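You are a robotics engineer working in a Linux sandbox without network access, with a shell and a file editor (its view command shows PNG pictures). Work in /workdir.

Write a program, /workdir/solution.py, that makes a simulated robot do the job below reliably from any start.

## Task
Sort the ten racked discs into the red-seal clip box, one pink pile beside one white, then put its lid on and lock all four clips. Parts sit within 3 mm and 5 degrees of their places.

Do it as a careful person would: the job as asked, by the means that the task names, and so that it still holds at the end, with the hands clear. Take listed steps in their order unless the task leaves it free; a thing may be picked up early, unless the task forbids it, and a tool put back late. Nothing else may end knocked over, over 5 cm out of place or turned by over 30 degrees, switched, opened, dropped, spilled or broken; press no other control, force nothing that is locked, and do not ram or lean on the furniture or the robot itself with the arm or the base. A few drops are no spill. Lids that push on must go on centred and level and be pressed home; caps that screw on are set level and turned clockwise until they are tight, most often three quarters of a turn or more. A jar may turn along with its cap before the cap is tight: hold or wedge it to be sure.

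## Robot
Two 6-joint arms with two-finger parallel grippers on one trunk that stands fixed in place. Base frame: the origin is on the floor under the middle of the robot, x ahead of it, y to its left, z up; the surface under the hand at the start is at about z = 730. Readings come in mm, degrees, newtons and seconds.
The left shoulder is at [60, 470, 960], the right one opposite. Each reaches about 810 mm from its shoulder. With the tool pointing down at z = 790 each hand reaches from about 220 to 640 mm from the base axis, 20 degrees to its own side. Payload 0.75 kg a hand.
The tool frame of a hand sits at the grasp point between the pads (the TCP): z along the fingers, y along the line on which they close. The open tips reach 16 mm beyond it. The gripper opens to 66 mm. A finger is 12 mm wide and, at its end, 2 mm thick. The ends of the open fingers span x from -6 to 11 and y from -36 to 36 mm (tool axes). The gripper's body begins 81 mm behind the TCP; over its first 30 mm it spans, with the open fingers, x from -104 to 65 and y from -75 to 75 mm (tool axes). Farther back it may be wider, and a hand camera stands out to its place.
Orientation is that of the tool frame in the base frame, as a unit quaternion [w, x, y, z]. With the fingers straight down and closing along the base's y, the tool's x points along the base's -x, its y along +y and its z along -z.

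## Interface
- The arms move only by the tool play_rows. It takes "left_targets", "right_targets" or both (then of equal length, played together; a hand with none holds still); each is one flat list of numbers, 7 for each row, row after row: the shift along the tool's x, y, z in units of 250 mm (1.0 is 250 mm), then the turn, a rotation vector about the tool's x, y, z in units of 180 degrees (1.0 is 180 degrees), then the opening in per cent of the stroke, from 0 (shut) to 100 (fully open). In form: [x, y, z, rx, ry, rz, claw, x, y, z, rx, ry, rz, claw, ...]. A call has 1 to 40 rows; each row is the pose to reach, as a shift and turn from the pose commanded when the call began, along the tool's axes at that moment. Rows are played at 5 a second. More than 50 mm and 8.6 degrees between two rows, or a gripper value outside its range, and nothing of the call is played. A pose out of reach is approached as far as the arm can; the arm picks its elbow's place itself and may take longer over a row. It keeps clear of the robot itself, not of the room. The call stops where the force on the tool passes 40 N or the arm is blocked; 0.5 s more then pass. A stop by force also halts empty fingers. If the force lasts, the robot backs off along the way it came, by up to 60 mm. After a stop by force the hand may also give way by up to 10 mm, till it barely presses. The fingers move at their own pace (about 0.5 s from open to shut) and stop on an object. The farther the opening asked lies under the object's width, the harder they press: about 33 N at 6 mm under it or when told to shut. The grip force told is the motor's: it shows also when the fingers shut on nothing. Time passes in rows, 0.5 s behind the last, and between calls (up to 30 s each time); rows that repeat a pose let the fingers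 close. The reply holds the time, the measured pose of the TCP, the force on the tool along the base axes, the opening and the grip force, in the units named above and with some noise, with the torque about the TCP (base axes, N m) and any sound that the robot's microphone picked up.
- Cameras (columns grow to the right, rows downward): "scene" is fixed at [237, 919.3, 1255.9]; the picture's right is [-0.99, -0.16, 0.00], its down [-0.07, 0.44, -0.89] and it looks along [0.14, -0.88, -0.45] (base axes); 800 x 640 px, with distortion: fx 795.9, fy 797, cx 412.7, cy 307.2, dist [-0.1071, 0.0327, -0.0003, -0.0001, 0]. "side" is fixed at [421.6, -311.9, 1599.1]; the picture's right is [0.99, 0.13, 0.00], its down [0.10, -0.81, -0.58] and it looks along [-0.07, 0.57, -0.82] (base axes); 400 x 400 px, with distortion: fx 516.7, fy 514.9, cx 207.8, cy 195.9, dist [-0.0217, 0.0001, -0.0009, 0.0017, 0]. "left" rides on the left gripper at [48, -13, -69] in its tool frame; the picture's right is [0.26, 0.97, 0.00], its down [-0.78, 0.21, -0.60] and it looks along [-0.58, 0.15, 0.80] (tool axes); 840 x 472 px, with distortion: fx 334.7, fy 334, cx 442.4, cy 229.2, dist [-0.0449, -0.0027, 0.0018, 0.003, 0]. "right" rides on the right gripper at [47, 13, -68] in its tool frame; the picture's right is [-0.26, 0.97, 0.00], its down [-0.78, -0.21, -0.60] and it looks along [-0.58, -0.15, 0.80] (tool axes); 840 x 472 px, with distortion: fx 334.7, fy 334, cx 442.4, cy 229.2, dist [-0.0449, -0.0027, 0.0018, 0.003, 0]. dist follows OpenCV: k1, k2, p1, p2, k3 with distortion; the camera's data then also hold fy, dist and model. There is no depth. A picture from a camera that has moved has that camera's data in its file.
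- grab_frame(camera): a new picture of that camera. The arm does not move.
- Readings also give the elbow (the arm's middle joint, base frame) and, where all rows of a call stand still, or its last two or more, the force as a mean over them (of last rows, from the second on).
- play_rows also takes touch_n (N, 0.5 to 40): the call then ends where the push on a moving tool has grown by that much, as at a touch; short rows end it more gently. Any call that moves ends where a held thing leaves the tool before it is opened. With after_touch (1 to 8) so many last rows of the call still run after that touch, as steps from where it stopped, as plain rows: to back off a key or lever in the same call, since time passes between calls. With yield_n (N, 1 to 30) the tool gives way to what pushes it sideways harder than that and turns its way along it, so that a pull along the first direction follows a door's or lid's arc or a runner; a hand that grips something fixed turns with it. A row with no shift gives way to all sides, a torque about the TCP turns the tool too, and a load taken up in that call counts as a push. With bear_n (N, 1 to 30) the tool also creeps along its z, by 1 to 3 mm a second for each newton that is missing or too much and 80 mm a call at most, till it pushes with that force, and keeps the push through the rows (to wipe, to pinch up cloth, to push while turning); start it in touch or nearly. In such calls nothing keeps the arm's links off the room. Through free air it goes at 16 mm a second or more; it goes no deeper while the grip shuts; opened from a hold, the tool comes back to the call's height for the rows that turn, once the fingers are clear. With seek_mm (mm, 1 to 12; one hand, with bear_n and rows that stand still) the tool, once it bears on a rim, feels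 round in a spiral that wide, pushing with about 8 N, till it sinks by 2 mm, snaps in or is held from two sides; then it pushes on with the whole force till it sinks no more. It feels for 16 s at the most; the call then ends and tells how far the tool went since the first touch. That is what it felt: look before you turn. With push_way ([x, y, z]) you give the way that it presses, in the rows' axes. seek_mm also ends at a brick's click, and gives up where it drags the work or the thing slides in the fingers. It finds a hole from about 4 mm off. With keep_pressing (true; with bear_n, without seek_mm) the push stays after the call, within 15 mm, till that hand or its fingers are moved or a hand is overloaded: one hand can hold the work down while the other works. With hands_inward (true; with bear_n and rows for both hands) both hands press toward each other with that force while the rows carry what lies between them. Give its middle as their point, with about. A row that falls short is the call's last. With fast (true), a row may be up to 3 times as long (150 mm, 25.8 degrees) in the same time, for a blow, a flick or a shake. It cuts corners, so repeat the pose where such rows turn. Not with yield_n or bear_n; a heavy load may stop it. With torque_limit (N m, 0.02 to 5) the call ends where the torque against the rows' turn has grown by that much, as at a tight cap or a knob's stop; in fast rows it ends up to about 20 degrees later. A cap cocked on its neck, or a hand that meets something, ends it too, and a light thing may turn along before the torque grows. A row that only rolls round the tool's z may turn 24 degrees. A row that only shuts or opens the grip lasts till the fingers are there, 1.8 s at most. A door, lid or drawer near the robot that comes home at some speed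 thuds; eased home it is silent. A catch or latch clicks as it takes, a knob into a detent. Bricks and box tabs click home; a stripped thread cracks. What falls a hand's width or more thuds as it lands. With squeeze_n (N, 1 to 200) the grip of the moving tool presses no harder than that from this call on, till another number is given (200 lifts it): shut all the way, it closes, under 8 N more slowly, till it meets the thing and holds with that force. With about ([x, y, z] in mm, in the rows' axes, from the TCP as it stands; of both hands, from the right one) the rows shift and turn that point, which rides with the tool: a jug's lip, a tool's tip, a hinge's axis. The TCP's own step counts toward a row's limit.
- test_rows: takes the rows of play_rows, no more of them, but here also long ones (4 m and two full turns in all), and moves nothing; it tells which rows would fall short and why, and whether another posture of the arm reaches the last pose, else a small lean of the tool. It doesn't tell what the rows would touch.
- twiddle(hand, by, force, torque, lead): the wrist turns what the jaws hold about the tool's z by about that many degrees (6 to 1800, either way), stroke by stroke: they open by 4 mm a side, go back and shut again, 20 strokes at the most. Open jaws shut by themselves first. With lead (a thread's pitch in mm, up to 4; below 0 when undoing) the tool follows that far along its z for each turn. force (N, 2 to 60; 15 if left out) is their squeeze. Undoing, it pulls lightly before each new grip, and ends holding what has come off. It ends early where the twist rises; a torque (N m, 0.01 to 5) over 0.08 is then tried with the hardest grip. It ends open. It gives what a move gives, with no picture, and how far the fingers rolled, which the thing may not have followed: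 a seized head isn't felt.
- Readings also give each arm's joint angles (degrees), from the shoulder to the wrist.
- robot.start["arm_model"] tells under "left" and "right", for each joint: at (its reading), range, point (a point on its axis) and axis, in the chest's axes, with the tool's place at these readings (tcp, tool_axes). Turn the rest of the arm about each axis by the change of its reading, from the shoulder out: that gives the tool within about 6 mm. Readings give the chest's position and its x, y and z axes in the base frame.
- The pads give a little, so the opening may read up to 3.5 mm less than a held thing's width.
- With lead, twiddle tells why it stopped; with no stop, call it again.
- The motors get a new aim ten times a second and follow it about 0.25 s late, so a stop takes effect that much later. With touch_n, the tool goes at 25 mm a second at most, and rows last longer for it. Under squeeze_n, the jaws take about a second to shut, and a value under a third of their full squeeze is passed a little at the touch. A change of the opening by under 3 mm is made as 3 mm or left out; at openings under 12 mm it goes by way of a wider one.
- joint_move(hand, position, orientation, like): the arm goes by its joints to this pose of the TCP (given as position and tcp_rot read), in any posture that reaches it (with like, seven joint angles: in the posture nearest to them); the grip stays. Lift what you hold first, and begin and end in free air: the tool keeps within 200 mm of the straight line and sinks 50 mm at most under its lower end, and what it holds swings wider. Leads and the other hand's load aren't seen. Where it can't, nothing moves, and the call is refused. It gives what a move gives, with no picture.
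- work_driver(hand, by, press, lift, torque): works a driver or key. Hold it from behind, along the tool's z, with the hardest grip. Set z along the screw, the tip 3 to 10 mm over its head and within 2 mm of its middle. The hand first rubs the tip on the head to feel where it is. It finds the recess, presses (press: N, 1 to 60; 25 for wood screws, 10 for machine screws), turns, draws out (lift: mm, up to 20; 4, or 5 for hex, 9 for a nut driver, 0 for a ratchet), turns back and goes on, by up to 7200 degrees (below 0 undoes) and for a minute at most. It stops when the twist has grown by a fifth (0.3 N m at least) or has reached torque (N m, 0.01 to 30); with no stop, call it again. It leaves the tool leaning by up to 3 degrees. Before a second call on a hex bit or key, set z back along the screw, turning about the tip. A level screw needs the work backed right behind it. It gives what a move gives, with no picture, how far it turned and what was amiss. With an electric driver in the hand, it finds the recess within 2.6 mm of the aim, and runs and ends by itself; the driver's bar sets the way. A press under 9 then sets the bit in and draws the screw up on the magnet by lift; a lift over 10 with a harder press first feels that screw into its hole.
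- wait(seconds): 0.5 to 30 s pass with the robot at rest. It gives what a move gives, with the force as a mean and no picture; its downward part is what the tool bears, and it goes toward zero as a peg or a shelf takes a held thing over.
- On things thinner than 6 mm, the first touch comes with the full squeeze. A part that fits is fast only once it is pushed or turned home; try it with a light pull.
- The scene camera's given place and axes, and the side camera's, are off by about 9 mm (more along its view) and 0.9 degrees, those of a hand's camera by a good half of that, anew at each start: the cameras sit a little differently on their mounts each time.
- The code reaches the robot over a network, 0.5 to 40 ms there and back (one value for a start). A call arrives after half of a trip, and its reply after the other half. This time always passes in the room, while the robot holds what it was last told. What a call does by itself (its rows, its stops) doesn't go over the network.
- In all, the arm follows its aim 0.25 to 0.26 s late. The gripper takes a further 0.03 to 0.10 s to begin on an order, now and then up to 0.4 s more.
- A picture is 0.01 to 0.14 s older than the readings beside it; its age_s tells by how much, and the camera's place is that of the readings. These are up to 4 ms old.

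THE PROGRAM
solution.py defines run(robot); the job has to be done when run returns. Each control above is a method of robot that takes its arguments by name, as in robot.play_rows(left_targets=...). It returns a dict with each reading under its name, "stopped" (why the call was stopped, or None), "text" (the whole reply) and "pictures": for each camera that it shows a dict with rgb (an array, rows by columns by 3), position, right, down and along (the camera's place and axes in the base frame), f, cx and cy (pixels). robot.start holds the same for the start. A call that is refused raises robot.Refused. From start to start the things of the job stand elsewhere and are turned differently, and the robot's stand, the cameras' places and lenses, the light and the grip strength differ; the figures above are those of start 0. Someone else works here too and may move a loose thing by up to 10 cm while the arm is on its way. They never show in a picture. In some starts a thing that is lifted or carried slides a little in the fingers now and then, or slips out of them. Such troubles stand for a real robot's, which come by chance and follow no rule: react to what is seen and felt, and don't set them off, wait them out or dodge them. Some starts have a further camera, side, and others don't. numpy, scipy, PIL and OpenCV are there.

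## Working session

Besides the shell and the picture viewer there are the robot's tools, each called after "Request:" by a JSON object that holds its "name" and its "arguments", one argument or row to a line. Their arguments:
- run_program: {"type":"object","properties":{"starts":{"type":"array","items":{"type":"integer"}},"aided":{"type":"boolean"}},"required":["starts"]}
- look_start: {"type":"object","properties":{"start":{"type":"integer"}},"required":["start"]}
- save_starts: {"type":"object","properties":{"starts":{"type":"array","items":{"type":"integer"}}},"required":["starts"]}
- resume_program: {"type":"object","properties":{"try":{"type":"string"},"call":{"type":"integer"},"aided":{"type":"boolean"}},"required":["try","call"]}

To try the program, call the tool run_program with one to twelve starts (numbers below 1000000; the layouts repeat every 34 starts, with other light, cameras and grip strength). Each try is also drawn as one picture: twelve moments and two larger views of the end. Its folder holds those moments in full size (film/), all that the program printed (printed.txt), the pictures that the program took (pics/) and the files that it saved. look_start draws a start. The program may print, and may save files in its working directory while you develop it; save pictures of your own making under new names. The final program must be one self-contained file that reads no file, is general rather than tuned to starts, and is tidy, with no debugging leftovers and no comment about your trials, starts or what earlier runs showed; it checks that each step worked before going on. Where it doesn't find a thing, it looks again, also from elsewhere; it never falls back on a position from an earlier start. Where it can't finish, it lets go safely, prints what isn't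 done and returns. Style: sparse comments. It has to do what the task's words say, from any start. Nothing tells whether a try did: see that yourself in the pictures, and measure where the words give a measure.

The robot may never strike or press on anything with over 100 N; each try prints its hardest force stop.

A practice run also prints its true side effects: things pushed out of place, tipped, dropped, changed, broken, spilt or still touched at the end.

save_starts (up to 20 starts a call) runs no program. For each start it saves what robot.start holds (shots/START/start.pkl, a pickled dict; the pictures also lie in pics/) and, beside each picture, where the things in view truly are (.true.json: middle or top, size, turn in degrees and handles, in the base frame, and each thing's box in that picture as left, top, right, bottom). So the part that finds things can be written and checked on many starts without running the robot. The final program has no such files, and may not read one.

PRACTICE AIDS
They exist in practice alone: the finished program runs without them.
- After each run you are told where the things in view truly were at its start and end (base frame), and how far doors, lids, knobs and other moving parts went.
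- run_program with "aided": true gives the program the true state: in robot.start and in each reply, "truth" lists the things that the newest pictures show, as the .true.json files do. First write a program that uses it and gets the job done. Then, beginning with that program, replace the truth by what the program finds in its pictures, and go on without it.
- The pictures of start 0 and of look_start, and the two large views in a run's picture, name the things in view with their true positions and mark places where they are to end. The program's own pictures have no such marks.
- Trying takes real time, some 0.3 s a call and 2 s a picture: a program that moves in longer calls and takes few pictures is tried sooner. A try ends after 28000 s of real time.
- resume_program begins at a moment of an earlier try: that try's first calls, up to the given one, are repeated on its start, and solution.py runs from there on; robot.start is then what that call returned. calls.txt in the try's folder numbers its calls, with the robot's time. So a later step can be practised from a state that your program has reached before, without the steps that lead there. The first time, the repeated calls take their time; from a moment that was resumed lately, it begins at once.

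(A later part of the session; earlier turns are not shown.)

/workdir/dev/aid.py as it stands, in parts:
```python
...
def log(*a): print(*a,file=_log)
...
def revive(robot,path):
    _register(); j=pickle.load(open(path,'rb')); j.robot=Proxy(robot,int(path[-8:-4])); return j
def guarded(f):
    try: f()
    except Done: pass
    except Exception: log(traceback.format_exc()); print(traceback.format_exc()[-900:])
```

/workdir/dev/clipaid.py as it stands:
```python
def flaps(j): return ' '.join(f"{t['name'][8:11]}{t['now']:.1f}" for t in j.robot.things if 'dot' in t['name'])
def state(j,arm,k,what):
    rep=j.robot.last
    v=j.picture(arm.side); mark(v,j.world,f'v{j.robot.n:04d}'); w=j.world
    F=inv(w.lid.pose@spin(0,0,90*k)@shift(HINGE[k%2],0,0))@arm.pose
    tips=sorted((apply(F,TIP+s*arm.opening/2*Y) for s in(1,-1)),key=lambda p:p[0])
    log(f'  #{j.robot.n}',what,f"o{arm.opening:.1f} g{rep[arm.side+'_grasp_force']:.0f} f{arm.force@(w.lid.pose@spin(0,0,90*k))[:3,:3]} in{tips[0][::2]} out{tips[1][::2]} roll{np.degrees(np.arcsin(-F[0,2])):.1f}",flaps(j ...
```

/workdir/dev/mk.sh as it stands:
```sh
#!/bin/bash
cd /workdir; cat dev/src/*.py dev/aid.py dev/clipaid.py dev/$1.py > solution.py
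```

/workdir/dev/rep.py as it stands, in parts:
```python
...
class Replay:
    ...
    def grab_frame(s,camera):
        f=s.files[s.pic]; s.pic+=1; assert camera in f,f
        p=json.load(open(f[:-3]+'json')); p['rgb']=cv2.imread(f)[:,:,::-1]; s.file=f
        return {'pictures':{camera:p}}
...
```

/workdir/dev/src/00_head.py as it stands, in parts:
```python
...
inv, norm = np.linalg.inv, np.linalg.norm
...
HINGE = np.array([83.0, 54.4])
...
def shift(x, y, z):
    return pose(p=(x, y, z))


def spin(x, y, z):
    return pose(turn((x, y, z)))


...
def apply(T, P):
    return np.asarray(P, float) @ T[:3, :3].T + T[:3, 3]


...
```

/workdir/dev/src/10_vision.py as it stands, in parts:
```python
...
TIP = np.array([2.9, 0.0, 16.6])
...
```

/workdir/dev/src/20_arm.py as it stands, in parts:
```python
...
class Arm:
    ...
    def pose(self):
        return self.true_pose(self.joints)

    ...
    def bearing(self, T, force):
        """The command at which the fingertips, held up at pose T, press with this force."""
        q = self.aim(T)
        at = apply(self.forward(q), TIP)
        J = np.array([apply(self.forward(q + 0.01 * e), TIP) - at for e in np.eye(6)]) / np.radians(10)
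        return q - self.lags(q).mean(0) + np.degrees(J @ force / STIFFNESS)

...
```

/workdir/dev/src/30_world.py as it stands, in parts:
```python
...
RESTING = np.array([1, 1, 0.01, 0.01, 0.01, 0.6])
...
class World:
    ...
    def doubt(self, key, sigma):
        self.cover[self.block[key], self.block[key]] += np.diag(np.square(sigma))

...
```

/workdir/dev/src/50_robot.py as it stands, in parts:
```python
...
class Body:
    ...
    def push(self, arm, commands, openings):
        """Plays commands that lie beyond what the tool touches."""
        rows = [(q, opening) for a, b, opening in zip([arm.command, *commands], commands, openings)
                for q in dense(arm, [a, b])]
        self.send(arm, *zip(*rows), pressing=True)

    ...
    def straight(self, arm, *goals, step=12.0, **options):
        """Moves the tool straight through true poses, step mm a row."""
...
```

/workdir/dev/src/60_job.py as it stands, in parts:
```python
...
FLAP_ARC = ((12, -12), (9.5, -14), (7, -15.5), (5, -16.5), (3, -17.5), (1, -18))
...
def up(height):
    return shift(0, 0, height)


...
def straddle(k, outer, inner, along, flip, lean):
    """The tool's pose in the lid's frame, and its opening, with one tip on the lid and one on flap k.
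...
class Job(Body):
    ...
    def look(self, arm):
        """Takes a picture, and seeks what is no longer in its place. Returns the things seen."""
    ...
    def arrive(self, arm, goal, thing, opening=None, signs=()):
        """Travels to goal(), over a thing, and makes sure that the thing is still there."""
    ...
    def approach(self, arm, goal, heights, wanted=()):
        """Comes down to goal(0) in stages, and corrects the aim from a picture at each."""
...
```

Request:
{"name": "run_program", "arguments": {
  "starts": [7,19,32,6,21,5],
  "aided": true
}}

```text
start 7: the program ran to its end; ended at 185 s after 119 calls; force stops 0; side effects: none; picture: runs/036_start7/film.png
truly, at the start (base frame, mm): red-seal clip box middle [284.0, 128.0, 760.0], turned -117.0 degrees; greeting disc middle [242.0, 355.0, 775.0], turned -107.0 degrees; greeting disc middle [276.0, 344.0, 775.0], turned -107.0 degrees; greeting disc middle [310.0, 333.0, 775.0], turned -107.0 degrees; greeting disc middle [345.0, 323.0, 775.0], turned -107.0 degrees; greeting disc middle [379.0, 312.0, 775.0], turned -107.0 degrees; greeting disc middle [328.0, -128.0, 775.0], turned -83.0 degrees; greeting disc middle [364.0, -124.0, 775.0], turned -83.0 degrees; greeting disc middle [400.0, -119.0, 775.0], turned -83.0 degrees; greeting disc middle [436.0, -115.0, 775.0], turned -83.0 degrees; greeting disc middle [471.0, -111.0, 775.0], turned -83.0 degrees; red-seal lid middle [457.0, 100.0, 776.0], turned -82.0 degrees; red lid three-dot clip middle [443.0, 191.0, 780.0], turned to 0.0 degrees (shut 90.0, open 0.0); disc rack middle [310.0, 333.0, 744.0], turned -107.0 degrees; red lid four-dot clip middle [393.0, 90.0, 780.0], turned to 0.0 degrees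 (shut 90.0, open 0.0); red lid one-dot clip middle [470.0, 8.0, 780.0], turned to 0.0 degrees (shut 90.0, open 0.0)
truly, at the end (base frame, mm): red-seal clip box middle [284.0, 142.0, 760.0], turned -116.0 degrees; greeting disc middle [242.0, 355.0, 775.0], turned -107.0 degrees; greeting disc middle [276.0, 344.0, 775.0], turned -107.0 degrees; greeting disc middle [310.0, 333.0, 775.0], turned -107.0 degrees; greeting disc middle [345.0, 323.0, 775.0], turned -107.0 degrees; greeting disc middle [379.0, 312.0, 775.0], turned -107.0 degrees; greeting disc middle [328.0, -128.0, 775.0], turned -83.0 degrees; greeting disc middle [364.0, -124.0, 775.0], turned -83.0 degrees; greeting disc middle [400.0, -119.0, 775.0], turned -83.0 degrees; greeting disc middle [436.0, -115.0, 775.0], turned -83.0 degrees; greeting disc middle [471.0, -111.0, 775.0], turned -83.0 degrees; red-seal lid middle [284.0, 142.0, 792.0], turned -116.0 degrees; disc rack middle [310.0, 333.0, 744.0], turned -107.0 degrees; red lid three-dot clip middle [320.0, 217.0, 785.0], turned to 90.0 degrees (shut 90.0, open 0.0); red lid four-dot clip middle [234.0, 166.0, 785.0], turned to 90.0 degrees (shut 90.0, open 0.0)
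truly, parts that move: red lid three-dot clip turns from 90 (shut) to 0 (open) degrees: 0 at the start, 0 to 90 on the way, 90 at the end; red lid four-dot clip turns from 90 (shut) to 0 (open) degrees: 0 at the start, 0 to 90 on the way, 90 at the end; red lid one-dot clip turns from 90 (shut) to 0 (open) degrees: 0 at the start, 0 to 90 on the way, 90 at the end; red lid two-dot clip turns from 90 (shut) to 0 (open) degrees: 0 at the start, 0 to 90 on the way, 90 at the end

start 19: the program ran to its end; ended at 291 s after 202 calls; force stops 0; side effects: none; picture: runs/036_start19/film.png
truly, at the start (base frame, mm): red-seal clip box middle [318.0, 47.0, 760.0], turned -7.0 degrees; greeting disc middle [223.0, 238.0, 775.0], turned -91.0 degrees; greeting disc middle [259.0, 238.0, 775.0], turned -91.0 degrees; greeting disc middle [295.0, 237.0, 775.0], turned -91.0 degrees; greeting disc middle [331.0, 236.0, 775.0], turned -91.0 degrees; greeting disc middle [367.0, 235.0, 775.0], turned -91.0 degrees; greeting disc middle [389.0, -159.0, 775.0], turned -110.0 degrees; greeting disc middle [423.0, -171.0, 775.0], turned -110.0 degrees; greeting disc middle [457.0, -184.0, 775.0], turned -110.0 degrees; greeting disc middle [490.0, -196.0, 775.0], turned -110.0 degrees; greeting disc middle [524.0, -208.0, 775.0], turned -110.0 degrees; red-seal lid middle [494.0, 68.0, 776.0], turned -85.0 degrees; red lid four-dot clip middle [429.0, 62.0, 780.0], turned to 0.0 degrees (shut 90.0, open 0.0); red lid three-dot clip middle [485.0, 160.0, 780.0], turned to 0.0 degrees (shut 90.0, open 0.0); disc rack middle [295.0, 237.0, 744.0], turned -91.0 degrees; red lid one-dot clip middle [503.0, -24.0, 780.0], turned to 0.0 degrees (shut 90.0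, open 0.0)
truly, at the end (base frame, mm): red-seal clip box middle [280.0, 46.0, 760.0], turned -4.0 degrees; greeting disc middle [223.0, 238.0, 775.0], turned -91.0 degrees; greeting disc middle [259.0, 238.0, 775.0], turned -91.0 degrees; greeting disc middle [295.0, 237.0, 775.0], turned -91.0 degrees; greeting disc middle [331.0, 236.0, 775.0], turned -91.0 degrees; greeting disc middle [367.0, 235.0, 775.0], turned -91.0 degrees; greeting disc middle [389.0, -159.0, 775.0], turned -110.0 degrees; greeting disc middle [423.0, -171.0, 775.0], turned -110.0 degrees; greeting disc middle [457.0, -184.0, 775.0], turned -110.0 degrees; greeting disc middle [490.0, -196.0, 775.0], turned -110.0 degrees; greeting disc middle [524.0, -208.0, 775.0], turned -110.0 degrees; red-seal lid middle [280.0, 46.0, 792.0], turned -4.0 degrees; red lid two-dot clip middle [285.0, 101.0, 785.0], turned to 90.0 degrees (shut 90.0, open 0.0); red lid three-dot clip middle [188.0, 53.0, 795.0], turned to 0.0 degrees (shut 90.0, open 0.0); red lid four-dot clip middle [276.0, -9.0, 785.0], turned to 90.0 degrees (shut 90.0, open 0.0); red lid one-dot clip middle [363.0, 39.0, 785.0], turned to 90.0 degrees (shut 90.0, open 0.0)
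truly, parts that move: red lid four-dot clip turns from 90 (shut) to 0 (open) degrees: 0 at the start, 0 to 90 on the way, 90 at the end; red lid three-dot clip turns from 90 (shut) to 0 (open) degrees: 0 at the start, 0 to 0 on the way, 0 at the end; red lid one-dot clip turns from 90 (shut) to 0 (open) degrees: 0 at the start, 0 to 90 on the way, 90 at the end; red lid two-dot clip turns from 90 (shut) to 0 (open) degrees: 0 at the start, 0 to 90 on the way, 90 at the end
Trying again: the lid is not seated
Trying again: no arm reaches a clip
Trying again: no arm reaches a clip
Trying again: no arm reaches a clip

start 32: the program ran to its end; ended at 218 s after 135 calls; force stops 0; side effects: none; picture: runs/036_start32/film.png
truly, at the start (base frame, mm): red-seal clip box middle [296.0, 59.0, 760.0], turned -103.0 degrees; greeting disc middle [293.0, 236.0, 775.0], turned -58.0 degrees; greeting disc middle [323.0, 255.0, 775.0], turned -58.0 degrees; greeting disc middle [354.0, 274.0, 775.0], turned -58.0 degrees; greeting disc middle [384.0, 294.0, 775.0], turned -58.0 degrees; greeting disc middle [415.0, 313.0, 775.0], turned -58.0 degrees; greeting disc middle [260.0, -111.0, 775.0], turned -92.0 degrees; greeting disc middle [296.0, -112.0, 775.0], turned -92.0 degrees; greeting disc middle [332.0, -113.0, 775.0], turned -92.0 degrees; greeting disc middle [368.0, -114.0, 775.0], turned -92.0 degrees; greeting disc middle [404.0, -115.0, 775.0], turned -92.0 degrees; red-seal lid middle [450.0, 84.0, 776.0], turned -99.0 degrees; disc rack middle [332.0, -113.0, 744.0], turned -92.0 degrees; red lid one-dot clip middle [436.0, -7.0, 780.0], turned to 0.0 degrees (shut 90.0, open 0.0); red lid four-dot clip middle [386.0, 94.0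, 780.0], turned to 0.0 degrees (shut 90.0, open 0.0); lid block middle [450.0, 84.0, 752.0], turned -99.0 degrees
truly, at the end (base frame, mm): red-seal clip box middle [300.0, 71.0, 760.0], turned -104.0 degrees; greeting disc middle [293.0, 236.0, 775.0], turned -58.0 degrees; greeting disc middle [323.0, 255.0, 775.0], turned -58.0 degrees; greeting disc middle [354.0, 274.0, 775.0], turned -58.0 degrees; greeting disc middle [384.0, 294.0, 775.0], turned -58.0 degrees; greeting disc middle [415.0, 313.0, 775.0], turned -58.0 degrees; greeting disc middle [260.0, -111.0, 775.0], turned -92.0 degrees; greeting disc middle [296.0, -112.0, 775.0], turned -92.0 degrees; greeting disc middle [332.0, -113.0, 775.0], turned -92.0 degrees; greeting disc middle [368.0, -114.0, 775.0], turned -92.0 degrees; greeting disc middle [404.0, -115.0, 775.0], turned -92.0 degrees; red-seal lid middle [299.0, 71.0, 792.0], turned -104.0 degrees; disc rack middle [354.0, 274.0, 744.0], turned -58.0 degrees; red lid three-dot clip middle [320.0, 151.0, 785.0], turned to 90.0 degrees (shut 90.0, open 0.0)
truly, parts that move: red lid one-dot clip turns from 90 (shut) to 0 (open) degrees: 0 at the start, 0 to 90 on the way, 90 at the end; red lid four-dot clip turns from 90 (shut) to 0 (open) degrees: 0 at the start, 0 to 90 on the way, 90 at the end; red lid three-dot clip turns from 90 (shut) to 0 (open) degrees: 0 at the start, 0 to 90 on the way, 90 at the end; red lid two-dot clip turns from 90 (shut) to 0 (open) degrees: 0 at the start, 0 to 90 on the way, 90 at the end

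start 6: the program ran to its end; ended at 210 s after 131 calls; force stops 0; side effects: none; picture: runs/036_start6/film.png
truly, at the start (base frame, mm): red-seal clip box middle [309.0, 195.0, 760.0], turned 151.0 degrees; greeting disc middle [365.0, 343.0, 775.0], turned -83.0 degrees; greeting disc middle [401.0, 347.0, 775.0], turned -83.0 degrees; greeting disc middle [437.0, 351.0, 775.0], turned -83.0 degrees; greeting disc middle [473.0, 356.0, 775.0], turned -83.0 degrees; greeting disc middle [508.0, 360.0, 775.0], turned -83.0 degrees; greeting disc middle [287.0, -50.0, 775.0], turned -112.0 degrees; greeting disc middle [320.0, -63.0, 775.0], turned -112.0 degrees; greeting disc middle [354.0, -77.0, 775.0], turned -112.0 degrees; greeting disc middle [387.0, -90.0, 775.0], turned -112.0 degrees; greeting disc middle [420.0, -104.0, 775.0], turned -112.0 degrees; red-seal lid middle [473.0, 120.0, 776.0], turned -98.0 degrees; red lid one-dot clip middle [460.0, 28.0, 780.0], turned to 0.0 degrees (shut 90.0, open 0.0); disc rack middle [354.0, -77.0, 744.0], turned -112.0 degrees; red lid four-dot clip middle [408.0, 129.0, 780.0], turned to 0.0 degrees (shut 90.0, open 0.0); lid block middle [473.0, 120.0, 752.0], turned -98.0 degrees
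truly, at the end (base frame, mm): red-seal clip box middle [328.0, 199.0, 760.0], turned 154.0 degrees; greeting disc middle [365.0, 343.0, 775.0], turned -83.0 degrees; greeting disc middle [401.0, 347.0, 775.0], turned -83.0 degrees; greeting disc middle [437.0, 351.0, 775.0], turned -83.0 degrees; greeting disc middle [473.0, 356.0, 775.0], turned -83.0 degrees; greeting disc middle [508.0, 360.0, 775.0], turned -83.0 degrees; greeting disc middle [287.0, -50.0, 775.0], turned -112.0 degrees; greeting disc middle [320.0, -63.0, 775.0], turned -112.0 degrees; greeting disc middle [354.0, -77.0, 775.0], turned -112.0 degrees; greeting disc middle [387.0, -90.0, 775.0], turned -112.0 degrees; greeting disc middle [420.0, -104.0, 775.0], turned -112.0 degrees; red-seal lid middle [328.0, 199.0, 792.0], turned -26.0 degrees; red lid three-dot clip middle [254.0, 235.0, 785.0], turned to 90.0 degrees (shut 90.0, open 0.0); red lid two-dot clip middle [352.0, 249.0, 785.0], turned to 90.0 degrees (shut 90.0, open 0.0); disc rack middle [437.0, 351.0, 744.0], turned -83.0 degrees; red lid four-dot clip middle [304.0, 149.0, 785.0], turned to 90.0 degrees (shut 90.0, open 0.0)
truly, parts that move: red lid one-dot clip turns from 90 (shut) to 0 (open) degrees: 0 at the start, 0 to 90 on the way, 90 at the end; red lid four-dot clip turns from 90 (shut) to 0 (open) degrees: 0 at the start, 0 to 90 on the way, 90 at the end; red lid three-dot clip turns from 90 (shut) to 0 (open) degrees: 0 at the start, -1.3 to 90 on the way, 90 at the end; red lid two-dot clip turns from 90 (shut) to 0 (open) degrees: 0 at the start, 0 to 90 on the way, 90 at the end

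start 21: the program ran to its end; ended at 606 s after 393 calls; force stops 0; side effects: none; picture: runs/036_start21/film.png
truly, at the start (base frame, mm): red-seal clip box middle [311.0, 50.0, 760.0], turned 148.0 degrees; greeting disc middle [349.0, 252.0, 775.0], turned -111.0 degrees; greeting disc middle [382.0, 239.0, 775.0], turned -111.0 degrees; greeting disc middle [416.0, 226.0, 775.0], turned -111.0 degrees; greeting disc middle [449.0, 213.0, 775.0], turned -111.0 degrees; greeting disc middle [483.0, 199.0, 775.0], turned -111.0 degrees; greeting disc middle [339.0, -179.0, 775.0], turned -64.0 degrees; greeting disc middle [371.0, -163.0, 775.0], turned -64.0 degrees; greeting disc middle [404.0, -147.0, 775.0], turned -64.0 degrees; greeting disc middle [436.0, -131.0, 775.0], turned -64.0 degrees; greeting disc middle [468.0, -115.0, 775.0], turned -64.0 degrees; red-seal lid middle [489.0, 40.0, 776.0], turned -91.0 degrees; red lid four-dot clip middle [424.0, 42.0, 780.0], turned to 0.0 degrees (shut 90.0, open 0.0); red lid three-dot clip middle [491.0, 133.0, 780.0], turned to 0.0 degrees (shut 90.0, open 0.0); disc rack middle [416.0, 226.0, 744.0], turned -111.0 degrees; lid block middle [489.0, 40.0, 752.0], turned -91.0 degrees
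truly, at the end (base frame, mm): red-seal clip box middle [259.0, -64.0, 760.0], turned 91.0 degrees; greeting disc middle [349.0, 252.0, 775.0], turned -111.0 degrees; greeting disc middle [382.0, 239.0, 775.0], turned -111.0 degrees; greeting disc middle [416.0, 226.0, 775.0], turned -111.0 degrees; greeting disc middle [449.0, 213.0, 775.0], turned -111.0 degrees; greeting disc middle [483.0, 199.0, 775.0], turned -111.0 degrees; greeting disc middle [350.0, -201.0, 775.0], turned -57.0 degrees; greeting disc middle [380.0, -181.0, 775.0], turned -57.0 degrees; greeting disc middle [410.0, -161.0, 775.0], turned -57.0 degrees; greeting disc middle [441.0, -142.0, 775.0], turned -57.0 degrees; greeting disc middle [470.0, -121.0, 775.0], turned -57.0 degrees; red-seal lid middle [259.0, -64.0, 792.0], turned -89.0 degrees; red lid two-dot clip middle [314.0, -62.0, 785.0], turned to 90.0 degrees (shut 90.0, open 0.0); red lid four-dot clip middle [203.0, -65.0, 785.0], turned to 90.0 degrees (shut 90.0, open 0.0); red lid three-dot clip middle [257.0, 19.0, 785.0], turned to 90.0 degrees (shut 90.0, open 0.0); red lid one-dot clip middle [261.0, -156.0, 796.0], turned to -2.2 degrees (shut 90.0, open 0.0)
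truly, parts that move: red lid four-dot clip turns from 90 (shut) to 0 (open) degrees: 0 at the start, -15 to 90 on the way, 90 at the end; red lid three-dot clip turns from 90 (shut) to 0 (open) degrees: 0 at the start, 0 to 90 on the way, 90 at the end; red lid one-dot clip turns from 90 (shut) to 0 (open) degrees: 0 at the start, -2.3 to 0.2 on the way, -2.2 at the end; red lid two-dot clip turns from 90 (shut) to 0 (open) degrees: 0 at the start, 0 to 90 on the way, 90 at the end
Trying again: the lid has moved
Trying again: the lid has moved
Trying again: the left arm did not get there (it fell short)
Trying again: the lid has moved

start 5: the program ran to its end; ended at 203 s after 126 calls; force stops 0; side effects: none; picture: runs/036_start5/film.png
truly, at the start (base frame, mm): red-seal clip box middle [328.0, 109.0, 760.0], turned -126.0 degrees; greeting disc middle [238.0, 319.0, 775.0], turned -83.0 degrees; greeting disc middle [274.0, 323.0, 775.0], turned -83.0 degrees; greeting disc middle [310.0, 328.0, 775.0], turned -83.0 degrees; greeting disc middle [345.0, 332.0, 775.0], turned -83.0 degrees; greeting disc middle [381.0, 337.0, 775.0], turned -83.0 degrees; greeting disc middle [268.0, -65.0, 775.0], turned -82.0 degrees; greeting disc middle [304.0, -60.0, 775.0], turned -82.0 degrees; greeting disc middle [339.0, -55.0, 775.0], turned -82.0 degrees; greeting disc middle [375.0, -50.0, 775.0], turned -82.0 degrees; greeting disc middle [411.0, -45.0, 775.0], turned -82.0 degrees; red-seal lid middle [499.0, 141.0, 776.0], turned -84.0 degrees; disc rack middle [339.0, -55.0, 744.0], turned -82.0 degrees; red lid one-dot clip middle [509.0, 49.0, 780.0], turned to 0.0 degrees (shut 90.0, open 0.0); red lid four-dot clip middle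 [435.0, 135.0, 780.0], turned to 0.0 degrees (shut 90.0, open 0.0); disc rack middle [310.0, 328.0, 744.0], turned -83.0 degrees
truly, at the end (base frame, mm): red-seal clip box middle [317.0, 112.0, 760.0], turned -124.0 degrees; greeting disc middle [238.0, 319.0, 775.0], turned -83.0 degrees; greeting disc middle [274.0, 323.0, 775.0], turned -83.0 degrees; greeting disc middle [310.0, 328.0, 775.0], turned -83.0 degrees; greeting disc middle [345.0, 332.0, 775.0], turned -83.0 degrees; greeting disc middle [381.0, 337.0, 775.0], turned -83.0 degrees; greeting disc middle [268.0, -65.0, 775.0], turned -82.0 degrees; greeting disc middle [304.0, -60.0, 775.0], turned -82.0 degrees; greeting disc middle [339.0, -55.0, 775.0], turned -82.0 degrees; greeting disc middle [375.0, -50.0, 775.0], turned -82.0 degrees; greeting disc middle [411.0, -45.0, 775.0], turned -82.0 degrees; red-seal lid middle [317.0, 112.0, 792.0], turned -124.0 degrees; disc rack middle [310.0, 328.0, 744.0], turned -83.0 degrees; red lid three-dot clip middle [364.0, 181.0, 785.0], turned to 90.0 degrees (shut 90.0, open 0.0); red lid four-dot clip middle [272.0, 144.0, 785.0], turned to 90.0 degrees (shut 90.0, open 0.0)
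truly, parts that move: red lid one-dot clip turns from 90 (shut) to 0 (open) degrees: 0 at the start, 0 to 90 on the way, 90 at the end; red lid four-dot clip turns from 90 (shut) to 0 (open) degrees: 0 at the start, 0 to 90 on the way, 90 at the end; red lid three-dot clip turns from 90 (shut) to 0 (open) degrees: 0 at the start, 0 to 90 on the way, 90 at the end; red lid two-dot clip turns from 90 (shut) to 0 (open) degrees: 0 at the start, 0 to 90 on the way, 90 at the end
```

```bash
cd /workdir; for s in 7 19 32 6 21 5; do echo "-- $s"; grep -E "clip|push|flaps|TROUBLE|click|misfit|play_rows [^N]|Error" runs/036_start$s/log.txt | grep -v "^==" | sed -E 's/\.0([],) ])/\1/g; s/  +/ /g; s/play_rows None//; s/\[.heard: click.\]/CLICK/' | cut -c1-110 | tr '\n' '|' | sed 's/| clip/\nclip/g'; echo; done
```

```text
-- 7
 misfit -0.1 [ 4.4 4.9 63.1 -0.4 -0. 0.8] [([282, 133, 760], -116, 0), ([282, 134, 792], -116, 0)]
clip left 3 (-48, 0, -90, 0)| #79  CLICK| #79 push o51.1/45.5 19 [ 1.1 1.5 19.8]| #80 push o61.0/60.8 0 [ 2.5 0.3 17.7]| flaps two90 one0 fou0 thr0 [([274, 138, 792], -116, 0)]
clip left 0 (-48, 0, -90, 0)| #91  CLICK| #91 push o49.9/45.5 12.9 [ 1.2 4.1 19.9]| #92 push o61.2/60.8 0 [ 3.3 -2.4 1.2]| flaps thr90 two90 fou0 one0 [([272, 135, 792], -116, 0)]
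clip left 2 (-48, 0, 90, 10)| #103  CLICK| #103 push o48.8/45.5 8.8 [-6.7 4.1 18.5]| #104 push o60.7/60.8 0 [-1. -8. 15.9]| flaps one90 two90 fou0 thr90 [([278, 144, 792], -116, 0)]
clip left 1 (-48, -30.5, 90, 0)| #115  CLICK| #115 push o49.5/45.5 14.9 [-2.2 -1. 17.7]| #116 push o60.7/60.8 0.5 [-3.1 0.2 11.6]| flaps fou90 thr90 two90 one90 [([284, 142, 792], -116, 0)]|
-- 19
 misfit 3.4 [ 5. 4.1 65.1 -0.2 1.3 0.5] [([315, 44, 760], -6, 0), ([313, 44, 794], -6, 1)]|TROUBLE the lid is not seated| misfit 0.7 [ 3.9 -4.5 64. -0. -0.2 -0.1] [([313, 52, 760], -4, 0), ([313, 52, 792], -4, 0)]
clip left 3 (-48, 0, -90, 0)| #133  CLICK| #133 push o49.0/45.5 13.4 [ 1.2 5. 17.2]| #134 push o61.2/60.8 0.4 [ 1.3 3.1 15.3]| flaps two90 thr0 one0 fou0.1 [([312, 44, 792], -4, 0)]
clip left 2 (-48, 6.699999999999999, -90, 0)| #147 push o48.5/45.5 7.8 [-2.3 7.6 17.8]| #148 push o45.5/42.5 9.1 [-3.8 10.1 20.9]| #149 push o43.0/39.5 11.7 [-7.3 13.9 23.6]| #150  CLICK| #150 push o41.2/37 14.1 [ 1.6 4.5 25.2]| #151 push o61.8/60.8 2 [10.4 -4.3 21. ]| flaps one90 fou0.1 two90 [([291, 45, 792], -5, 0)]
clip left 2 (-48, 0, -90, 0)| #164 push o50.2/45.5 15.9 [10.2 -8.7 19.2]| #165 push o48.2/44.2 9.3 [-3.6 9.5 20.9]| #166 push o45.8/42.2 11.6 [-4.4 11.3 23.8]| #167 push o43.8/39.8 13.2 [-6.7 14.2 24.9]| #168 push o61.2/60.8 1.8 [ 1.4 4.8 25. ]| flaps one90 fou0.1 two90 thr-0 [([278, 47, 792], -5, 0)]
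clip left 1 (-48, 0, 90, 0)| #181  CLICK| #181 push o51.0/45.5 18.6 [ 0.6 -9.8 24.4]| #182 push o61.0/60.8 0 [-2.2 -1.9 20.4]| flaps fou90 one90 two90 thr0 [([281, 57, 792], -5, 0)]
clip left 3 (-48, 0, -90, 0)| #195 push o50.0/45.5 13.3 [-1.5 5.9 21. ]| #196 push o49.2/44 16.9 [ 1.8 4.2 28.7]| #197 push o48.2/43.2 13.6 [ 3.2 3. 29.3]| #198 push o48.5/42.2 32.9 [ 4.8 -0.2 24.9]| #199 push o61.5/60.8 2.5 [ 3.6 0.6 21.3]| flaps two90 thr0 one90 fou90 [([280, 46, 792], -4, 0)]|TROUBLE no arm reaches a clip|TROUBLE no arm reaches a clip|TROUBLE no arm reaches a clip|TROUBLE no arm reaches a clip|
-- 32
 misfit 0.2 [ 3.8 6.5 63.1 -0.3 0.5 -0.3] [([290, 65, 760], -103, 0), ([290, 64, 792], -104, 0)]
clip left 3 (-48, 0, -90, 0)| #85  CLICK| #85 push o51.4/45.5 12.7 [ 1.1 6.5 17. ]| #86 push o61.4/60.8 0.1 [ 0.3 6. 16.7]| flaps two90 one0 fou0 thr0 [([282, 65, 792], -104, 0)]
clip left 0 (-48, 0, -90, 0)| #99 push o51.4/45.5 13.4 [ 3.8 0. 16.5]| #100  CLICK| #100 push o50.2/45.4 10.4 [ 5.4 2.9 22.3]| #101 push o61.2/60.8 0 [ 2.3 5.4 16.5]| flaps thr90 fou0 two90 one0 [([277, 60, 792], -103, 0)]
clip left 2 (-48, 0, -90, 0)| #114  CLICK| #114 push o49.2/45.5 6.8 [ 2.3 -14. 18.6]| #115 push o61.2/60.8 0.5 [ 1.6 -11.9 16.6]| flaps one90 two90 fou0.1 thr90 [([279, 69, 792], -103, 0)]| #121 push o40.8/40 1.6 [-9.8 11.3 10.3]| flaps fou0.1 thr90 two90 one90 [([295, 70, 792], -103, 0)]
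clip left 1 (-48, -30.5, 90, 0)| #130 push o51.4/45.5 13.1 [-4.4 1.7 15.3]| #131  ["left hand out of reach, approached as far as the arm can: row 3 (row 3: the arm would meet the robot'| #131 push o51.1/45.4 13.3 [-2.5 -1.7 17.1]| #132 push o61.2/60.8 0 [-4.4 2.6 12.8]| flaps fou90 thr90 two90 one90 [([299, 71, 792], -104, 0)]|
-- 6
 misfit 0.7 [-3.1 4.1 63.7 0.3 0.3 2.5] [([310, 190, 760], 153, 0), ([310, 190, 792], -27, 0)]
clip left 1 (-48, 0, 90, 0)| #88 push o50.8/45.5 17.7 [-3.2 -1.5 19.9]| #89  CLICK| #89 push o48.6/44.8 10.2 [-6.7 -0.1 23. ]| #90 push o60.5/60.8 0.6 [-3.8 -4. 19.7]| flaps fou90 one0 two0 thr-1.3 [([316, 202, 792], -26, 0)]
clip left 3 (-48, 0, -90, 0)| #99  CLICK| #99 push o51.3/45.5 17.8 [ 2. 4.6 20.7]| #100 push o61.4/60.8 0.1 [ 3.8 4.8 17.5]| flaps two90 one0 fou90 thr-1.3 [([310, 197, 792], -27, 0)]
clip left 2 (-48, 0, -90, 0)| #111  CLICK| #111 push o49.8/45.5 13.2 [ 0. 1.2 18. ]| #112 push o60.9/60.8 0.2 [ 8.7 -6.6 17.1]| flaps one90 fou90 two90 [([303, 201, 792], -27, 0)]| #118 push o40.1/40 1.5 [-9.9 6.3 12.4]| flaps thr-1.3 two90 fou90 one90 [([320, 200, 792], -26, 0)]
clip left 0 (-48, -6.699999999999999, -90, 30)| #127  CLICK| #127 push o50.2/45.5 14.6 [-7.3 2.2 20.9]| #128 push o61.5/60.8 0.7 [-2.1 -0.5 11.8]| flaps thr90 two90 fou90 one90 [([328, 199, 792], -26, 0)]|
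-- 21
 misfit 0.4 [-3.6 3.6 63.4 0. -0.5 -1.5] [([313, 45, 760], 147, 0), ([313, 45, 792], -33, 0)]
clip left 3 (-48, 0, -90, 0)| #81 push o47.4/45.5 5.7 [ 6.5 -0.5 15.9]| #82 push o44.0/41.4 7.5 [ 9.4 -3. 20. ]| #83  CLICK| #83 push o41.9/38 10.7 [ 6.5 -2.5 20.3]| #84 push o61.4/60.8 1.9 [ 5.4 -0.5 18.5]| flaps two90 thr0 fou0 one0 [([297, 28, 792], -48, 0)]
clip left 3 (-48, 0, -90, 0)| #95 push o50.8/45.5 16.9 [ 7. -1.8 20.3]| #96 push o48.7/44.8 10.5 [ 4.1 5.8 21.3]| #97 push o46.5/42.7 11.9 [ 5.2 3.9 23.8]| #98 push o45.0/40.5 13 [ 3.2 5.1 25.7]| #99 push o61.4/60.8 1.2 [ 6.3 3.5 22.7]| flaps two90 one0 thr0 fou0.1 [([273, 16, 792], -51, 0)]
clip left 3 (-48, 0, -90, 0)| #112 push o50.5/45.5 14.2 [ 7.1 -0.9 20.4]| #113 push o49.0/44.5 10.2 [ 8. 2.3 21.8]| #114 push o46.5/43 10.3 [ 6.1 -0.1 21.5]| #115 push o44.3/40.5 12.2 [ 5.7 0. 23.8]| #116 push o60.8/60.8 1.8 [ 4.1 2.8 20.3]| flaps two90 thr0 fou0.1 one0 [([261, 2, 792], -55, 0)]
clip left 3 (-48, 0, -90, 0)| #125 push o50.5/45.5 14.3 [ 7.5 -2.6 18.2]| #126 push o49.3/44.5 10.7 [ 4.1 4.6 20.8]| #127 push o47.4/43.3 12 [ 0.1 10.7 23.5]| #128 push o45.6/41.4 13.1 [-0.6 12. 25.4]| #129 push o61.1/60.8 0.7 [ 3. 8.4 23.2]| flaps two90 thr0 fou-15 one0 [([253, -13, 810], -63, 25)]|TROUBLE the lid has moved
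clip left 3 (-48, 0, -90, 0)| #144 push o50.5/45.5 13.8 [ 0.6 6. 18.2]| #145 push o49.0/44.5 10.6 [-1.3 11.2 20.5]| #146 push o46.8/43 11.5 [-1.4 12.5 23.7]| #147 push o45.3/40.8 13.1 [-2.8 14.2 27. ]| #148 push o61.7/60.8 1.2 [-1.4 11.5 22. ]| flaps two90 one0.1 fou-14.9 thr0.1 [([255, -17, 792], -68, 0)]
clip left 3 (-38, 0, -90, 0)| #159 push o41.5/36.2 17.8 [-0.3 7.6 18.3]| #160 push o39.4/35.5 9.9 [ 6.3 2.7 20.3]| #161 push o37.5/33.4 13.4 [-2.7 14. 25.2]| #162 push o36.6/31.5 15.4 [-4.1 14.1 26.4]| #163 push o51.1/51 2 [-1. 11.2 23.3]| flaps two90 thr0.1 one0.1 fou-15 [([245, -24, 807], -73, 34)]|TROUBLE the lid has moved
clip left 0 (-48, 0, -90, 0)| #177  CLICK| #177 push o49.3/45.5 11.7 [ 2.1 -0.8 17.8]| #178 push o61.7/60.8 1.3 [ 0.6 1.7 13.9]| flaps thr90 two90 fou-14.9 one0.1 [([297, -14, 792], -72, 0)]
clip left 3 (-48, 0, -90, 0)| #189 push o50.2/45.5 13.8 [-0.3 9. 18.7]| #190 push o49.0/44.2 10.8 [ 9. -3.3 21.1]| #191 push o46.8/43 11.5 [-3.9 14.5 23.8]| #192 push o45.0/40.8 13.7 [-4.8 16.9 26.9]| #193 push o61.7/60.8 1.5 [ 17.9 -10.2 24.7]| flaps two90 one0.1 thr90 fou-14.9 [([269, -22, 792], -74, 0)]
clip left 3 (-48, 0, -90, 0)| #205 push o49.9/45.5 12.7 [10.2 -6.9 18.2]| #206 push o47.4/43.9 10.6 [-1.8 13.6 20.4]| #207 push o45.6/41.4 12.2 [-2.3 15.6 23.6]| #208 push o44.6/39.6 15.1 [-5.3 16.9 26.2]| #209 push o61.1/60.8 2.4 [-0.3 10.3 23.1]| flaps two90 thr90 one0.1 fou-15 [([251, -29, 812], -74, 23)]
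clip left 3 (-48, 0, -90, 0)| #221 push o49.6/45.5 14 [-0.4 9.3 18.7]| #222 push o47.4/43.6 10.9 [-3.2 14.9 21.7]| #223 push o45.3/41.4 11.8 [-4.1 16. 24.2]| #224 push o43.7/39.3 13.6 [-4.5 17.4 26.3]| #225 push o61.1/60.8 1.5 [-2.6 13.6 22.7]| flaps two90 one0.1 fou-14.9 thr90 [([252, -25, 792], -79, 0)]
clip left 3 (-48, 0, -90, 0)| #238 push o49.9/45.5 13.3 [ 1.3 8.1 18.2]| #239 push o47.4/43.9 10.4 [-0.7 11.4 20. ]| #240 push o45.6/41.4 12 [ 0.2 11.6 25.2]| #241 push o44.0/39.6 13.1 [-4.8 17.8 27.8]| #242 push o61.4/60.8 0.9 [12.4 -5.3 23.8]|TROUBLE the left arm did not get there (it fell short)|TROUBLE the lid has moved
clip left 0 (-48, 0, 90, 10)| #259 push o50.5/45.5 14.7 [ 2.6 -0.1 17.8]| #260 push o49.3/44.5 12.1 [ 2.6 -1.3 21.1]| #261 push o49.0/43.3 16.9 [ 3.3 -2.5 23.9]| #262 push o49.0/43 16.2 [ 3.6 -1.8 22.3]| #263 push o61.7/60.8 2.8 [ 2.2 0.9 20.6]| flaps thr90 fou-14.9 two90 one0.2 [([296, -64, 792], -86, 0)]
clip left 1 (-48, 0, 90, 0)| #275  CLICK| #275 push o48.7/45.5 9.5 [ -2. -11.1 17.2]| #276 push o61.1/60.8 0.5 [-1.3 -7.8 16.4]| flaps fou90 two90 thr90 one-2.3 [([315, -57, 792], -85, 0)]
clip left 0 (-48, -6.699999999999999, -90, 0)| #289 push o49.6/45.5 11 [ 2.1 1.1 16.8]| #290 push o47.7/43.6 12.3 [ 2.8 0.2 21. ]| #291 push o46.5/41.7 14.3 [ 4.5 -1.9 21.8]| #292 push o46.8/40.5 15.6 [ 5.7 -3.6 21.5]| #293 push o61.7/60.8 2.8 [ 2.7 1.6 17.6]| flaps thr90 two90 fou90 one-2.3 [([315, -67, 792], -84, 0)]
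clip right 1 (-48, 0, -90, 0)| #307 push o50.2/45.5 13.8 [-3.5 2.6 19.8]| #308 push o49.9/44.2 13.5 [-4.7 4.5 23.8]| #309 push o49.3/43.9 11.6 [-5.5 3.5 23.5]| #310 push o49.0/43.3 17.3 [-5. 5.9 25.4]| #311 push o61.4/60.8 1.5 [-3.7 3.2 20.2]| flaps fou90 two90 one-2.3 thr90 [([326, -67, 792], -85, 0)]
clip right 3 (-48, 0, 90, 0)| #323 push o49.6/45.5 11.3 [-2.5 -8.2 16.3]| #324 push o46.5/43.6 9 [ -3. -10.4 17.9]| #325 push o44.3/40.5 10.8 [ -4.3 -11.4 21. ]| #326 push o42.5/38.3 12 [ -5.2 -14.8 24.3]| #327 push o61.1/60.8 2.1 [ 5.2 -1.1 19.4]| flaps two90 thr90 fou90 one-2.3 [([307, -67, 792], -84, 0)]
clip right 3 (-48, 0, 90, 0)| #340 push o50.5/45.5 16.2 [ 6.8 3. 18.7]| #341 push o48.7/44.5 10.2 [ -1.2 -10.1 20. ]| #342 push o46.5/42.7 11.3 [ -2.5 -10.8 22.8]| #343 push o45.0/40.5 13.6 [ -5. -13.4 25.2]| #344 push o61.7/60.8 2.5 [-2.3 -9.8 22. ]| flaps two90 thr90 fou90 one-2.2 [([286, -65, 792], -83, 0)]
clip right 3 (-48, 0, 90, 0)| #356 push o50.5/45.5 14.3 [ 1.3 -5.2 19.4]| #357 push o49.3/44.5 9.7 [-1.7 -9.4 21.4]| #358 push o47.4/43.3 12.9 [ -2.4 -10.8 23.5]| #359 push o45.9/41.4 13.5 [ -2.8 -12.2 26.8]| #360 push o61.4/60.8 1.5 [ 3.5 -3.5 22.8]| flaps two90 thr90 fou90 one-2.2 [([264, -65, 792], -82, 0)]
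clip right 3 (-48, 0, 90, 0)| #371 push o49.9/45.5 13.7 [ 1.3 -6.6 19.1]| #372 push o47.4/43.9 10.3 [ 0.2 -9.8 21.5]| #373 push o45.6/41.4 12.1 [ -2.3 -11.5 24.1]| #374 push o44.3/39.6 14.1 [ -2.1 -11.6 26. ]| #375 push o62.0/60.8 2.2 [ 1.3 -5.3 22.5]| flaps two90 thr90 fou90 one-2.2 [([239, -63, 792], -81, 0)]
clip right 3 (-48, 0, 90, 0)| #385 push o50.5/45.5 15 [ 2.2 -5. 16.8]| #386 push o49.3/44.5 10.8 [ 2.3 -7.6 20.8]| #387 push o47.1/43.3 11.2 [ 1.3 -9.4 23. ]| #388 push o45.9/41.1 14.5 [ -0.1 -11.5 26.6]| #389 push o61.1/60.8 0.3 [ 4.2 -5.8 23.3]| flaps two90 thr90 fou90 one-2.2 [([228, -65, 806], -88, 27)]|TROUBLE the lid has moved|
-- 5
 misfit 0.5 [ 2.3 3.7 63.5 0.1 0.5 1. ] [([326, 113, 760], -125, 0), ([326, 113, 792], -125, 0)]
clip left 0 (-48, 0, -90, 0)| #85  CLICK| #85 push o49.3/45.5 11.6 [ 5. 2.3 23. ]| #86 push o61.3/60.8 0.1 [ 5.3 2.5 18.3]| flaps thr90 two0 fou0 one0 [([318, 105, 792], -125, 0)]
clip left 3 (-48, 0, -90, 0)| #97  CLICK| #97 push o51.2/45.5 17.8 [ 1.8 3. 19. ]| #98 push o61.5/60.8 0.6 [ 7.5 -6.8 17.7]| flaps two90 one0 fou0 thr90 [([310, 109, 792], -125, 0)]
clip left 2 (-48, 6.699999999999999, 90, 0)| #108  CLICK| #108 push o51.2/45.5 18.7 [-3.7 2.1 18.9]| #109 push o61.2/60.8 0.3 [-3.4 1.5 17.5]| flaps one90 two90 fou0.1 thr90 [([313, 114, 792], -124, 0)]
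clip left 1 (-48, 0, 90, 0)| #122  CLICK| #122 push o50.3/45.5 14.7 [-2.1 0.9 18.8]| #123 push o61.5/60.8 0.4 [-0.8 -0.8 14.9]| flaps fou90 one90 thr90 two90 [([317, 112, 792], -124, 0)]|
```

```bash
cd /workdir; grep "^==" runs/036_start21/log.txt | cut -c1-30 | head -6; cat > dev/e12.py <<'E'
class E(Dbg):
    def take(s,reply): s.robot.last=reply; super().take(reply)
def st(j,arm,k,what):
    rep=j.robot.last; j.robot.grab_frame(camera=arm.side); w=j.world
    F=inv(w.lid.pose@spin(0,0,90*k)@shift(HINGE[k%2],0,0))@arm.pose
    tips=sorted((apply(F,TIP+s*arm.opening/2*Y) for s in(1,-1)),key=lambda p:p[0])
    t=[t for t in j.robot.things if t['name']=='red-seal lid'][0]; c=np.array(t['centre'])
    if what=='touch': j.c0=c
    R=(w.lid.pose@spin(0,0,90*k))[:3,:3]
    log(what,f"o{arm.opening:.1f} g{rep[arm.side+'_grasp_force']:.0f} f{arm.force@R} in{tips[0]} out{tips[1][::2]} box{((c-j.c0)@R)[:2]} y{t['yaw']:.0f} t{t['tilt']}",[t['now'] for t in j.robot.things if 'dot' in t['name'] and 0.5<abs(t['now'])])
def attempt(s,arm,k,plan,push,stages):
    world=s.world; log('attempt',k,plan,push)
    G,o=straddle(k,FLAP_ARC[0],*plan)
    def goal(height=45): return up(height)@world.lid.pose@G
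    s.arrive(arm,goal,world.lid,o); s.approach(arm,goal,(24,),[world.lid]); s.straight(arm,goal(0),step=4); st(s,arm,k,'touch')
    L=world.lid.pose; outward=(L@spin(0,0,90*k))[:3,0]
    def stage(outer,press):
        grip,width=straddle(k,outer,*plan)
        return arm.bearing(L@grip,-press*(Z+push*(12-outer[0])/11*outward)),width
    cs,ws=zip(*(stage(o,p) for o,p in zip(FLAP_ARC[:1]*2+FLAP_ARC,(5,10,14,16,18,18,18,18))))
    s.push(arm,cs[:3],ws[:3]); st(s,arm,k,'press')
    s.push(arm,cs[3:],ws[3:]); st(s,arm,k,'arc')
    for under,press in stages:
        c=stage(FLAP_ARC[-1],press)[0]; s.push(arm,[c]*2,[ws[-1]-under]*2); st(s,arm,k,f'{under},{press}')
    s.push(arm,[arm.command]*2,[arm.opening+5]*2); st(s,arm,k,'open')
    s.straight(arm,up(45)@shift(*4*outward)@arm.pose,step=9); st(s,arm,k,'up'); world.doubt(world.lid,6*RESTING); s.look(arm)
def run(robot):
    j=revive(robot,'/workdir/runs/036_start21/s0075.pkl'); a=j.arms['left']
    def f():
        attempt(j,a,3,(-48,0,-90,0),0,[(3,18),(6,18),(9,18),(12,18),(12,24),(18,24)])
        attempt(j,a,1,(-48,0,90,0),0,[(3,18),(6,18),(9,18)])
    guarded(f)
E
ls runs/036_start21/s00*.pkl
```

```text
== #16 survey t=18 wall=530 0.
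== #30 pick_lid t=42 wall=603 
== #46 lay_lid t=63 wall=603 0
== #71 lock_clip t=96 wall=603
== #86 lock_clip t=123 wall=60
== #101 lock_clip t=147 wall=6
runs/036_start21/s0016.pkl
runs/036_start21/s0030.pkl
runs/036_start21/s0046.pkl
runs/036_start21/s0071.pkl
runs/036_start21/s0086.pkl
```

```bash
cd /workdir; sed -i 's/s0075/s0071/' dev/e12.py; dev/mk.sh e12
```

```text
(no output)
```

Request:
{"name": "resume_program", "arguments": {
  "try": "036_start21",
  "call": 71,
  "aided": true
}}

```text
start 21: the program ran to its end; ended at 159 s after 57 calls; force stops 0; side effects: none; picture: runs/037_start21/film.png
truly, at the start (base frame, mm): red-seal clip box middle [311.0, 50.0, 760.0], turned 148.0 degrees; greeting disc middle [349.0, 252.0, 775.0], turned -111.0 degrees; greeting disc middle [382.0, 239.0, 775.0], turned -111.0 degrees; greeting disc middle [416.0, 226.0, 775.0], turned -111.0 degrees; greeting disc middle [449.0, 213.0, 775.0], turned -111.0 degrees; greeting disc middle [483.0, 199.0, 775.0], turned -111.0 degrees; greeting disc middle [339.0, -179.0, 775.0], turned -64.0 degrees; greeting disc middle [371.0, -163.0, 775.0], turned -64.0 degrees; greeting disc middle [404.0, -147.0, 775.0], turned -64.0 degrees; greeting disc middle [436.0, -131.0, 775.0], turned -64.0 degrees; greeting disc middle [468.0, -115.0, 775.0], turned -64.0 degrees; red-seal lid middle [489.0, 40.0, 776.0], turned -91.0 degrees; red lid four-dot clip middle [424.0, 42.0, 780.0], turned to 0.0 degrees (shut 90.0, open 0.0); red lid three-dot clip middle [491.0, 133.0, 780.0], turned to 0.0 degrees (shut 90.0, open 0.0); disc rack middle [416.0, 226.0, 744.0], turned -111.0 degrees; lid block middle [489.0, 40.0, 752.0], turned -91.0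 degrees
truly, at the end (base frame, mm): red-seal clip box middle [291.0, 17.0, 760.0], turned 111.0 degrees; greeting disc middle [349.0, 252.0, 775.0], turned -111.0 degrees; greeting disc middle [382.0, 239.0, 775.0], turned -111.0 degrees; greeting disc middle [416.0, 226.0, 775.0], turned -111.0 degrees; greeting disc middle [449.0, 213.0, 775.0], turned -111.0 degrees; greeting disc middle [483.0, 199.0, 775.0], turned -111.0 degrees; greeting disc middle [339.0, -179.0, 775.0], turned -64.0 degrees; greeting disc middle [371.0, -163.0, 775.0], turned -64.0 degrees; greeting disc middle [404.0, -147.0, 775.0], turned -64.0 degrees; greeting disc middle [436.0, -131.0, 775.0], turned -64.0 degrees; greeting disc middle [468.0, -115.0, 775.0], turned -64.0 degrees; red-seal lid middle [291.0, 17.0, 792.0], turned -69.0 degrees; red lid four-dot clip middle [239.0, -2.0, 785.0], turned to 90.0 degrees (shut 90.0, open 0.0); red lid one-dot clip middle [323.0, -70.0, 795.0], turned to 0.0 degrees (shut 90.0, open 0.0); red lid three-dot clip middle [258.0, 103.0, 795.0], turned to 0.0 degrees (shut 90.0, open 0.0); red lid two-dot clip middle [348.0, 39.0, 787.0], turned to 52.5 degrees (shut 90.0, open 0.0)
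truly, parts that move: red lid four-dot clip turns from 90 (shut) to 0 (open) degrees: 0 at the start, 0 to 90 on the way, 90 at the end; red lid three-dot clip turns from 90 (shut) to 0 (open) degrees: 0 at the start, 0 to 0 on the way, 0 at the end; red lid one-dot clip turns from 90 (shut) to 0 (open) degrees: 0 at the start, 0 to 0 on the way, 0 at the end; red lid two-dot clip turns from 90 (shut) to 0 (open) degrees: 0 at the start, 0 to 52.5 on the way, 52.5 at the end
```

```bash
cd /workdir; grep -v " l t\| r t\|mean force\|taken" runs/037_start21/log.txt | sed -E 's/  +/ /g' | cut -c1-170
```

```text
attempt 3 (-48, 0, -90, 0) 0
 #73 play_rows None ["left joints allow a turn about the tool's z of: [180.0, -160.0]"]
touch o61.1 g0 f[-0.8 -1.4 7.1] in[-48.2 -1.4 -0.6] out[ 12.1 -10.8] box[0. 0.] y-70 t0 [52.5]
press o61.4 g1 f[-2.3 -7.5 13.4] in[-48.1 -1.4 -0.7] out[ 12.5 -10.9] box[0. 0.] y-70 t0 [52.5]
arc o51.8 g2 f[-1.2 -2.7 18.4] in[-47.6 -1.4 -0.7] out[ 1.9 -16. ] box[0.8 0.5] y-70 t0 [52.5]
3,18 o49.9 g4 f[-1.9 -0.4 17.1] in[-47.5 -1.4 -0.8] out[ 0.1 -15.7] box[0.8 0.5] y-70 t0 [52.5]
6,18 o47.1 g3 f[-2.2 -6.8 20.5] in[-47.3 -1.2 -0.8] out[ -2.4 -15. ] box[0.8 0.5] y-70 t0 [52.5]
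9,18 o43.4 g4 f[-2.6 -8.6 20.3] in[-47.4 -1.4 -0.6] out[ -6. -13.8] box[0.8 0.5] y-70 t0 [52.5]
12,18 o40.6 g4 f[-1.7 4.1 17.1] in[-47.1 -1.2 -1. ] out[ -8.4 -13.4] box[0.8 0.5] y-70 t0 [52.5]
12,24 o40.9 g5 f[-3.1 -1.6 25. ] in[-46.9 -1.2 -0.9] out[ -8. -13.4] box[0.8 0.5] y-70 t0 [52.5]
18,24 o35.6 g6 f[-3. -1.8 25. ] in[-46.5 -1.1 -1. ] out[-12.6 -11.9] box[1.7 1.1] y-70 t0 [52.5]
open o42.5 g5 f[-2.9 -5. 25.5] in[-47.4 -0.9 -0.7] out[ -6.9 -13.6] box[0.8 0.5] y-70 t0 [52.5]
up o40.6 g0 f[ 0. -1.2 -8. ] in[-42.4 -1.6 44.6] out[-3.8 32.2] box[3.3 2.2] y-69 t0 [52.5]
attempt 1 (-48, 0, 90, 0) 0
touch o60.8 g0 f[-0.4 1.6 4.3] in[-48. 0.1 0.1] out[ 12. -10.] box[0. 0.] y-69 t0 [51.6, 52.5]
press o61.1 g2 f[ 0.3 -4.8 14.1] in[-48.1 -0.3 -1.1] out[ 12.1 -11.2] box[0. 0.] y-69 t0 [53.6, 52.5]
arc o53.6 g7 f[-2.1 -7.6 18.9] in[-48.1 -0.3 -1. ] out[ 3.3 -16.1] box[0. 0.] y-69 t0 [85.9, 52.5]
3,18 o52.7 g11 f[-1. -7.1 20.2] in[-48. -0.2 -1. ] out[ 2.4 -16.2] box[0. 0.] y-69 t0 [88.4, 52.5]
 #120 play_rows None ['heard: click']
6,18 o48.0 g8 f[-1.3 -9.6 18.7] in[-43.9 0.3 -1. ] out[ 2. -15.] box[-0.9 0.3] y-69 t0 [90.0, 52.5]
9,18 o47.7 g15 f[ 0. -6.8 18.8] in[-43.7 0.3 -1.1] out[ 1.9 -15. ] box[-0.9 0.3] y-69 t0 [90.0, 52.5]
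open o52.7 g0 f[0.9 5.6 0.9] in[-44.2 0.4 0.2] out[ 6.2 -15.1] box[-2.2 -0.2] y-69 t0 [90.0, 52.5]
up o52.7 g0 f[-0.4 1.4 -8.1] in[-41.6 2.4 46.1] out[ 8.9 31.1] box[-2.2 -0.2] y-69 t0 [90.0, 52.5]
```

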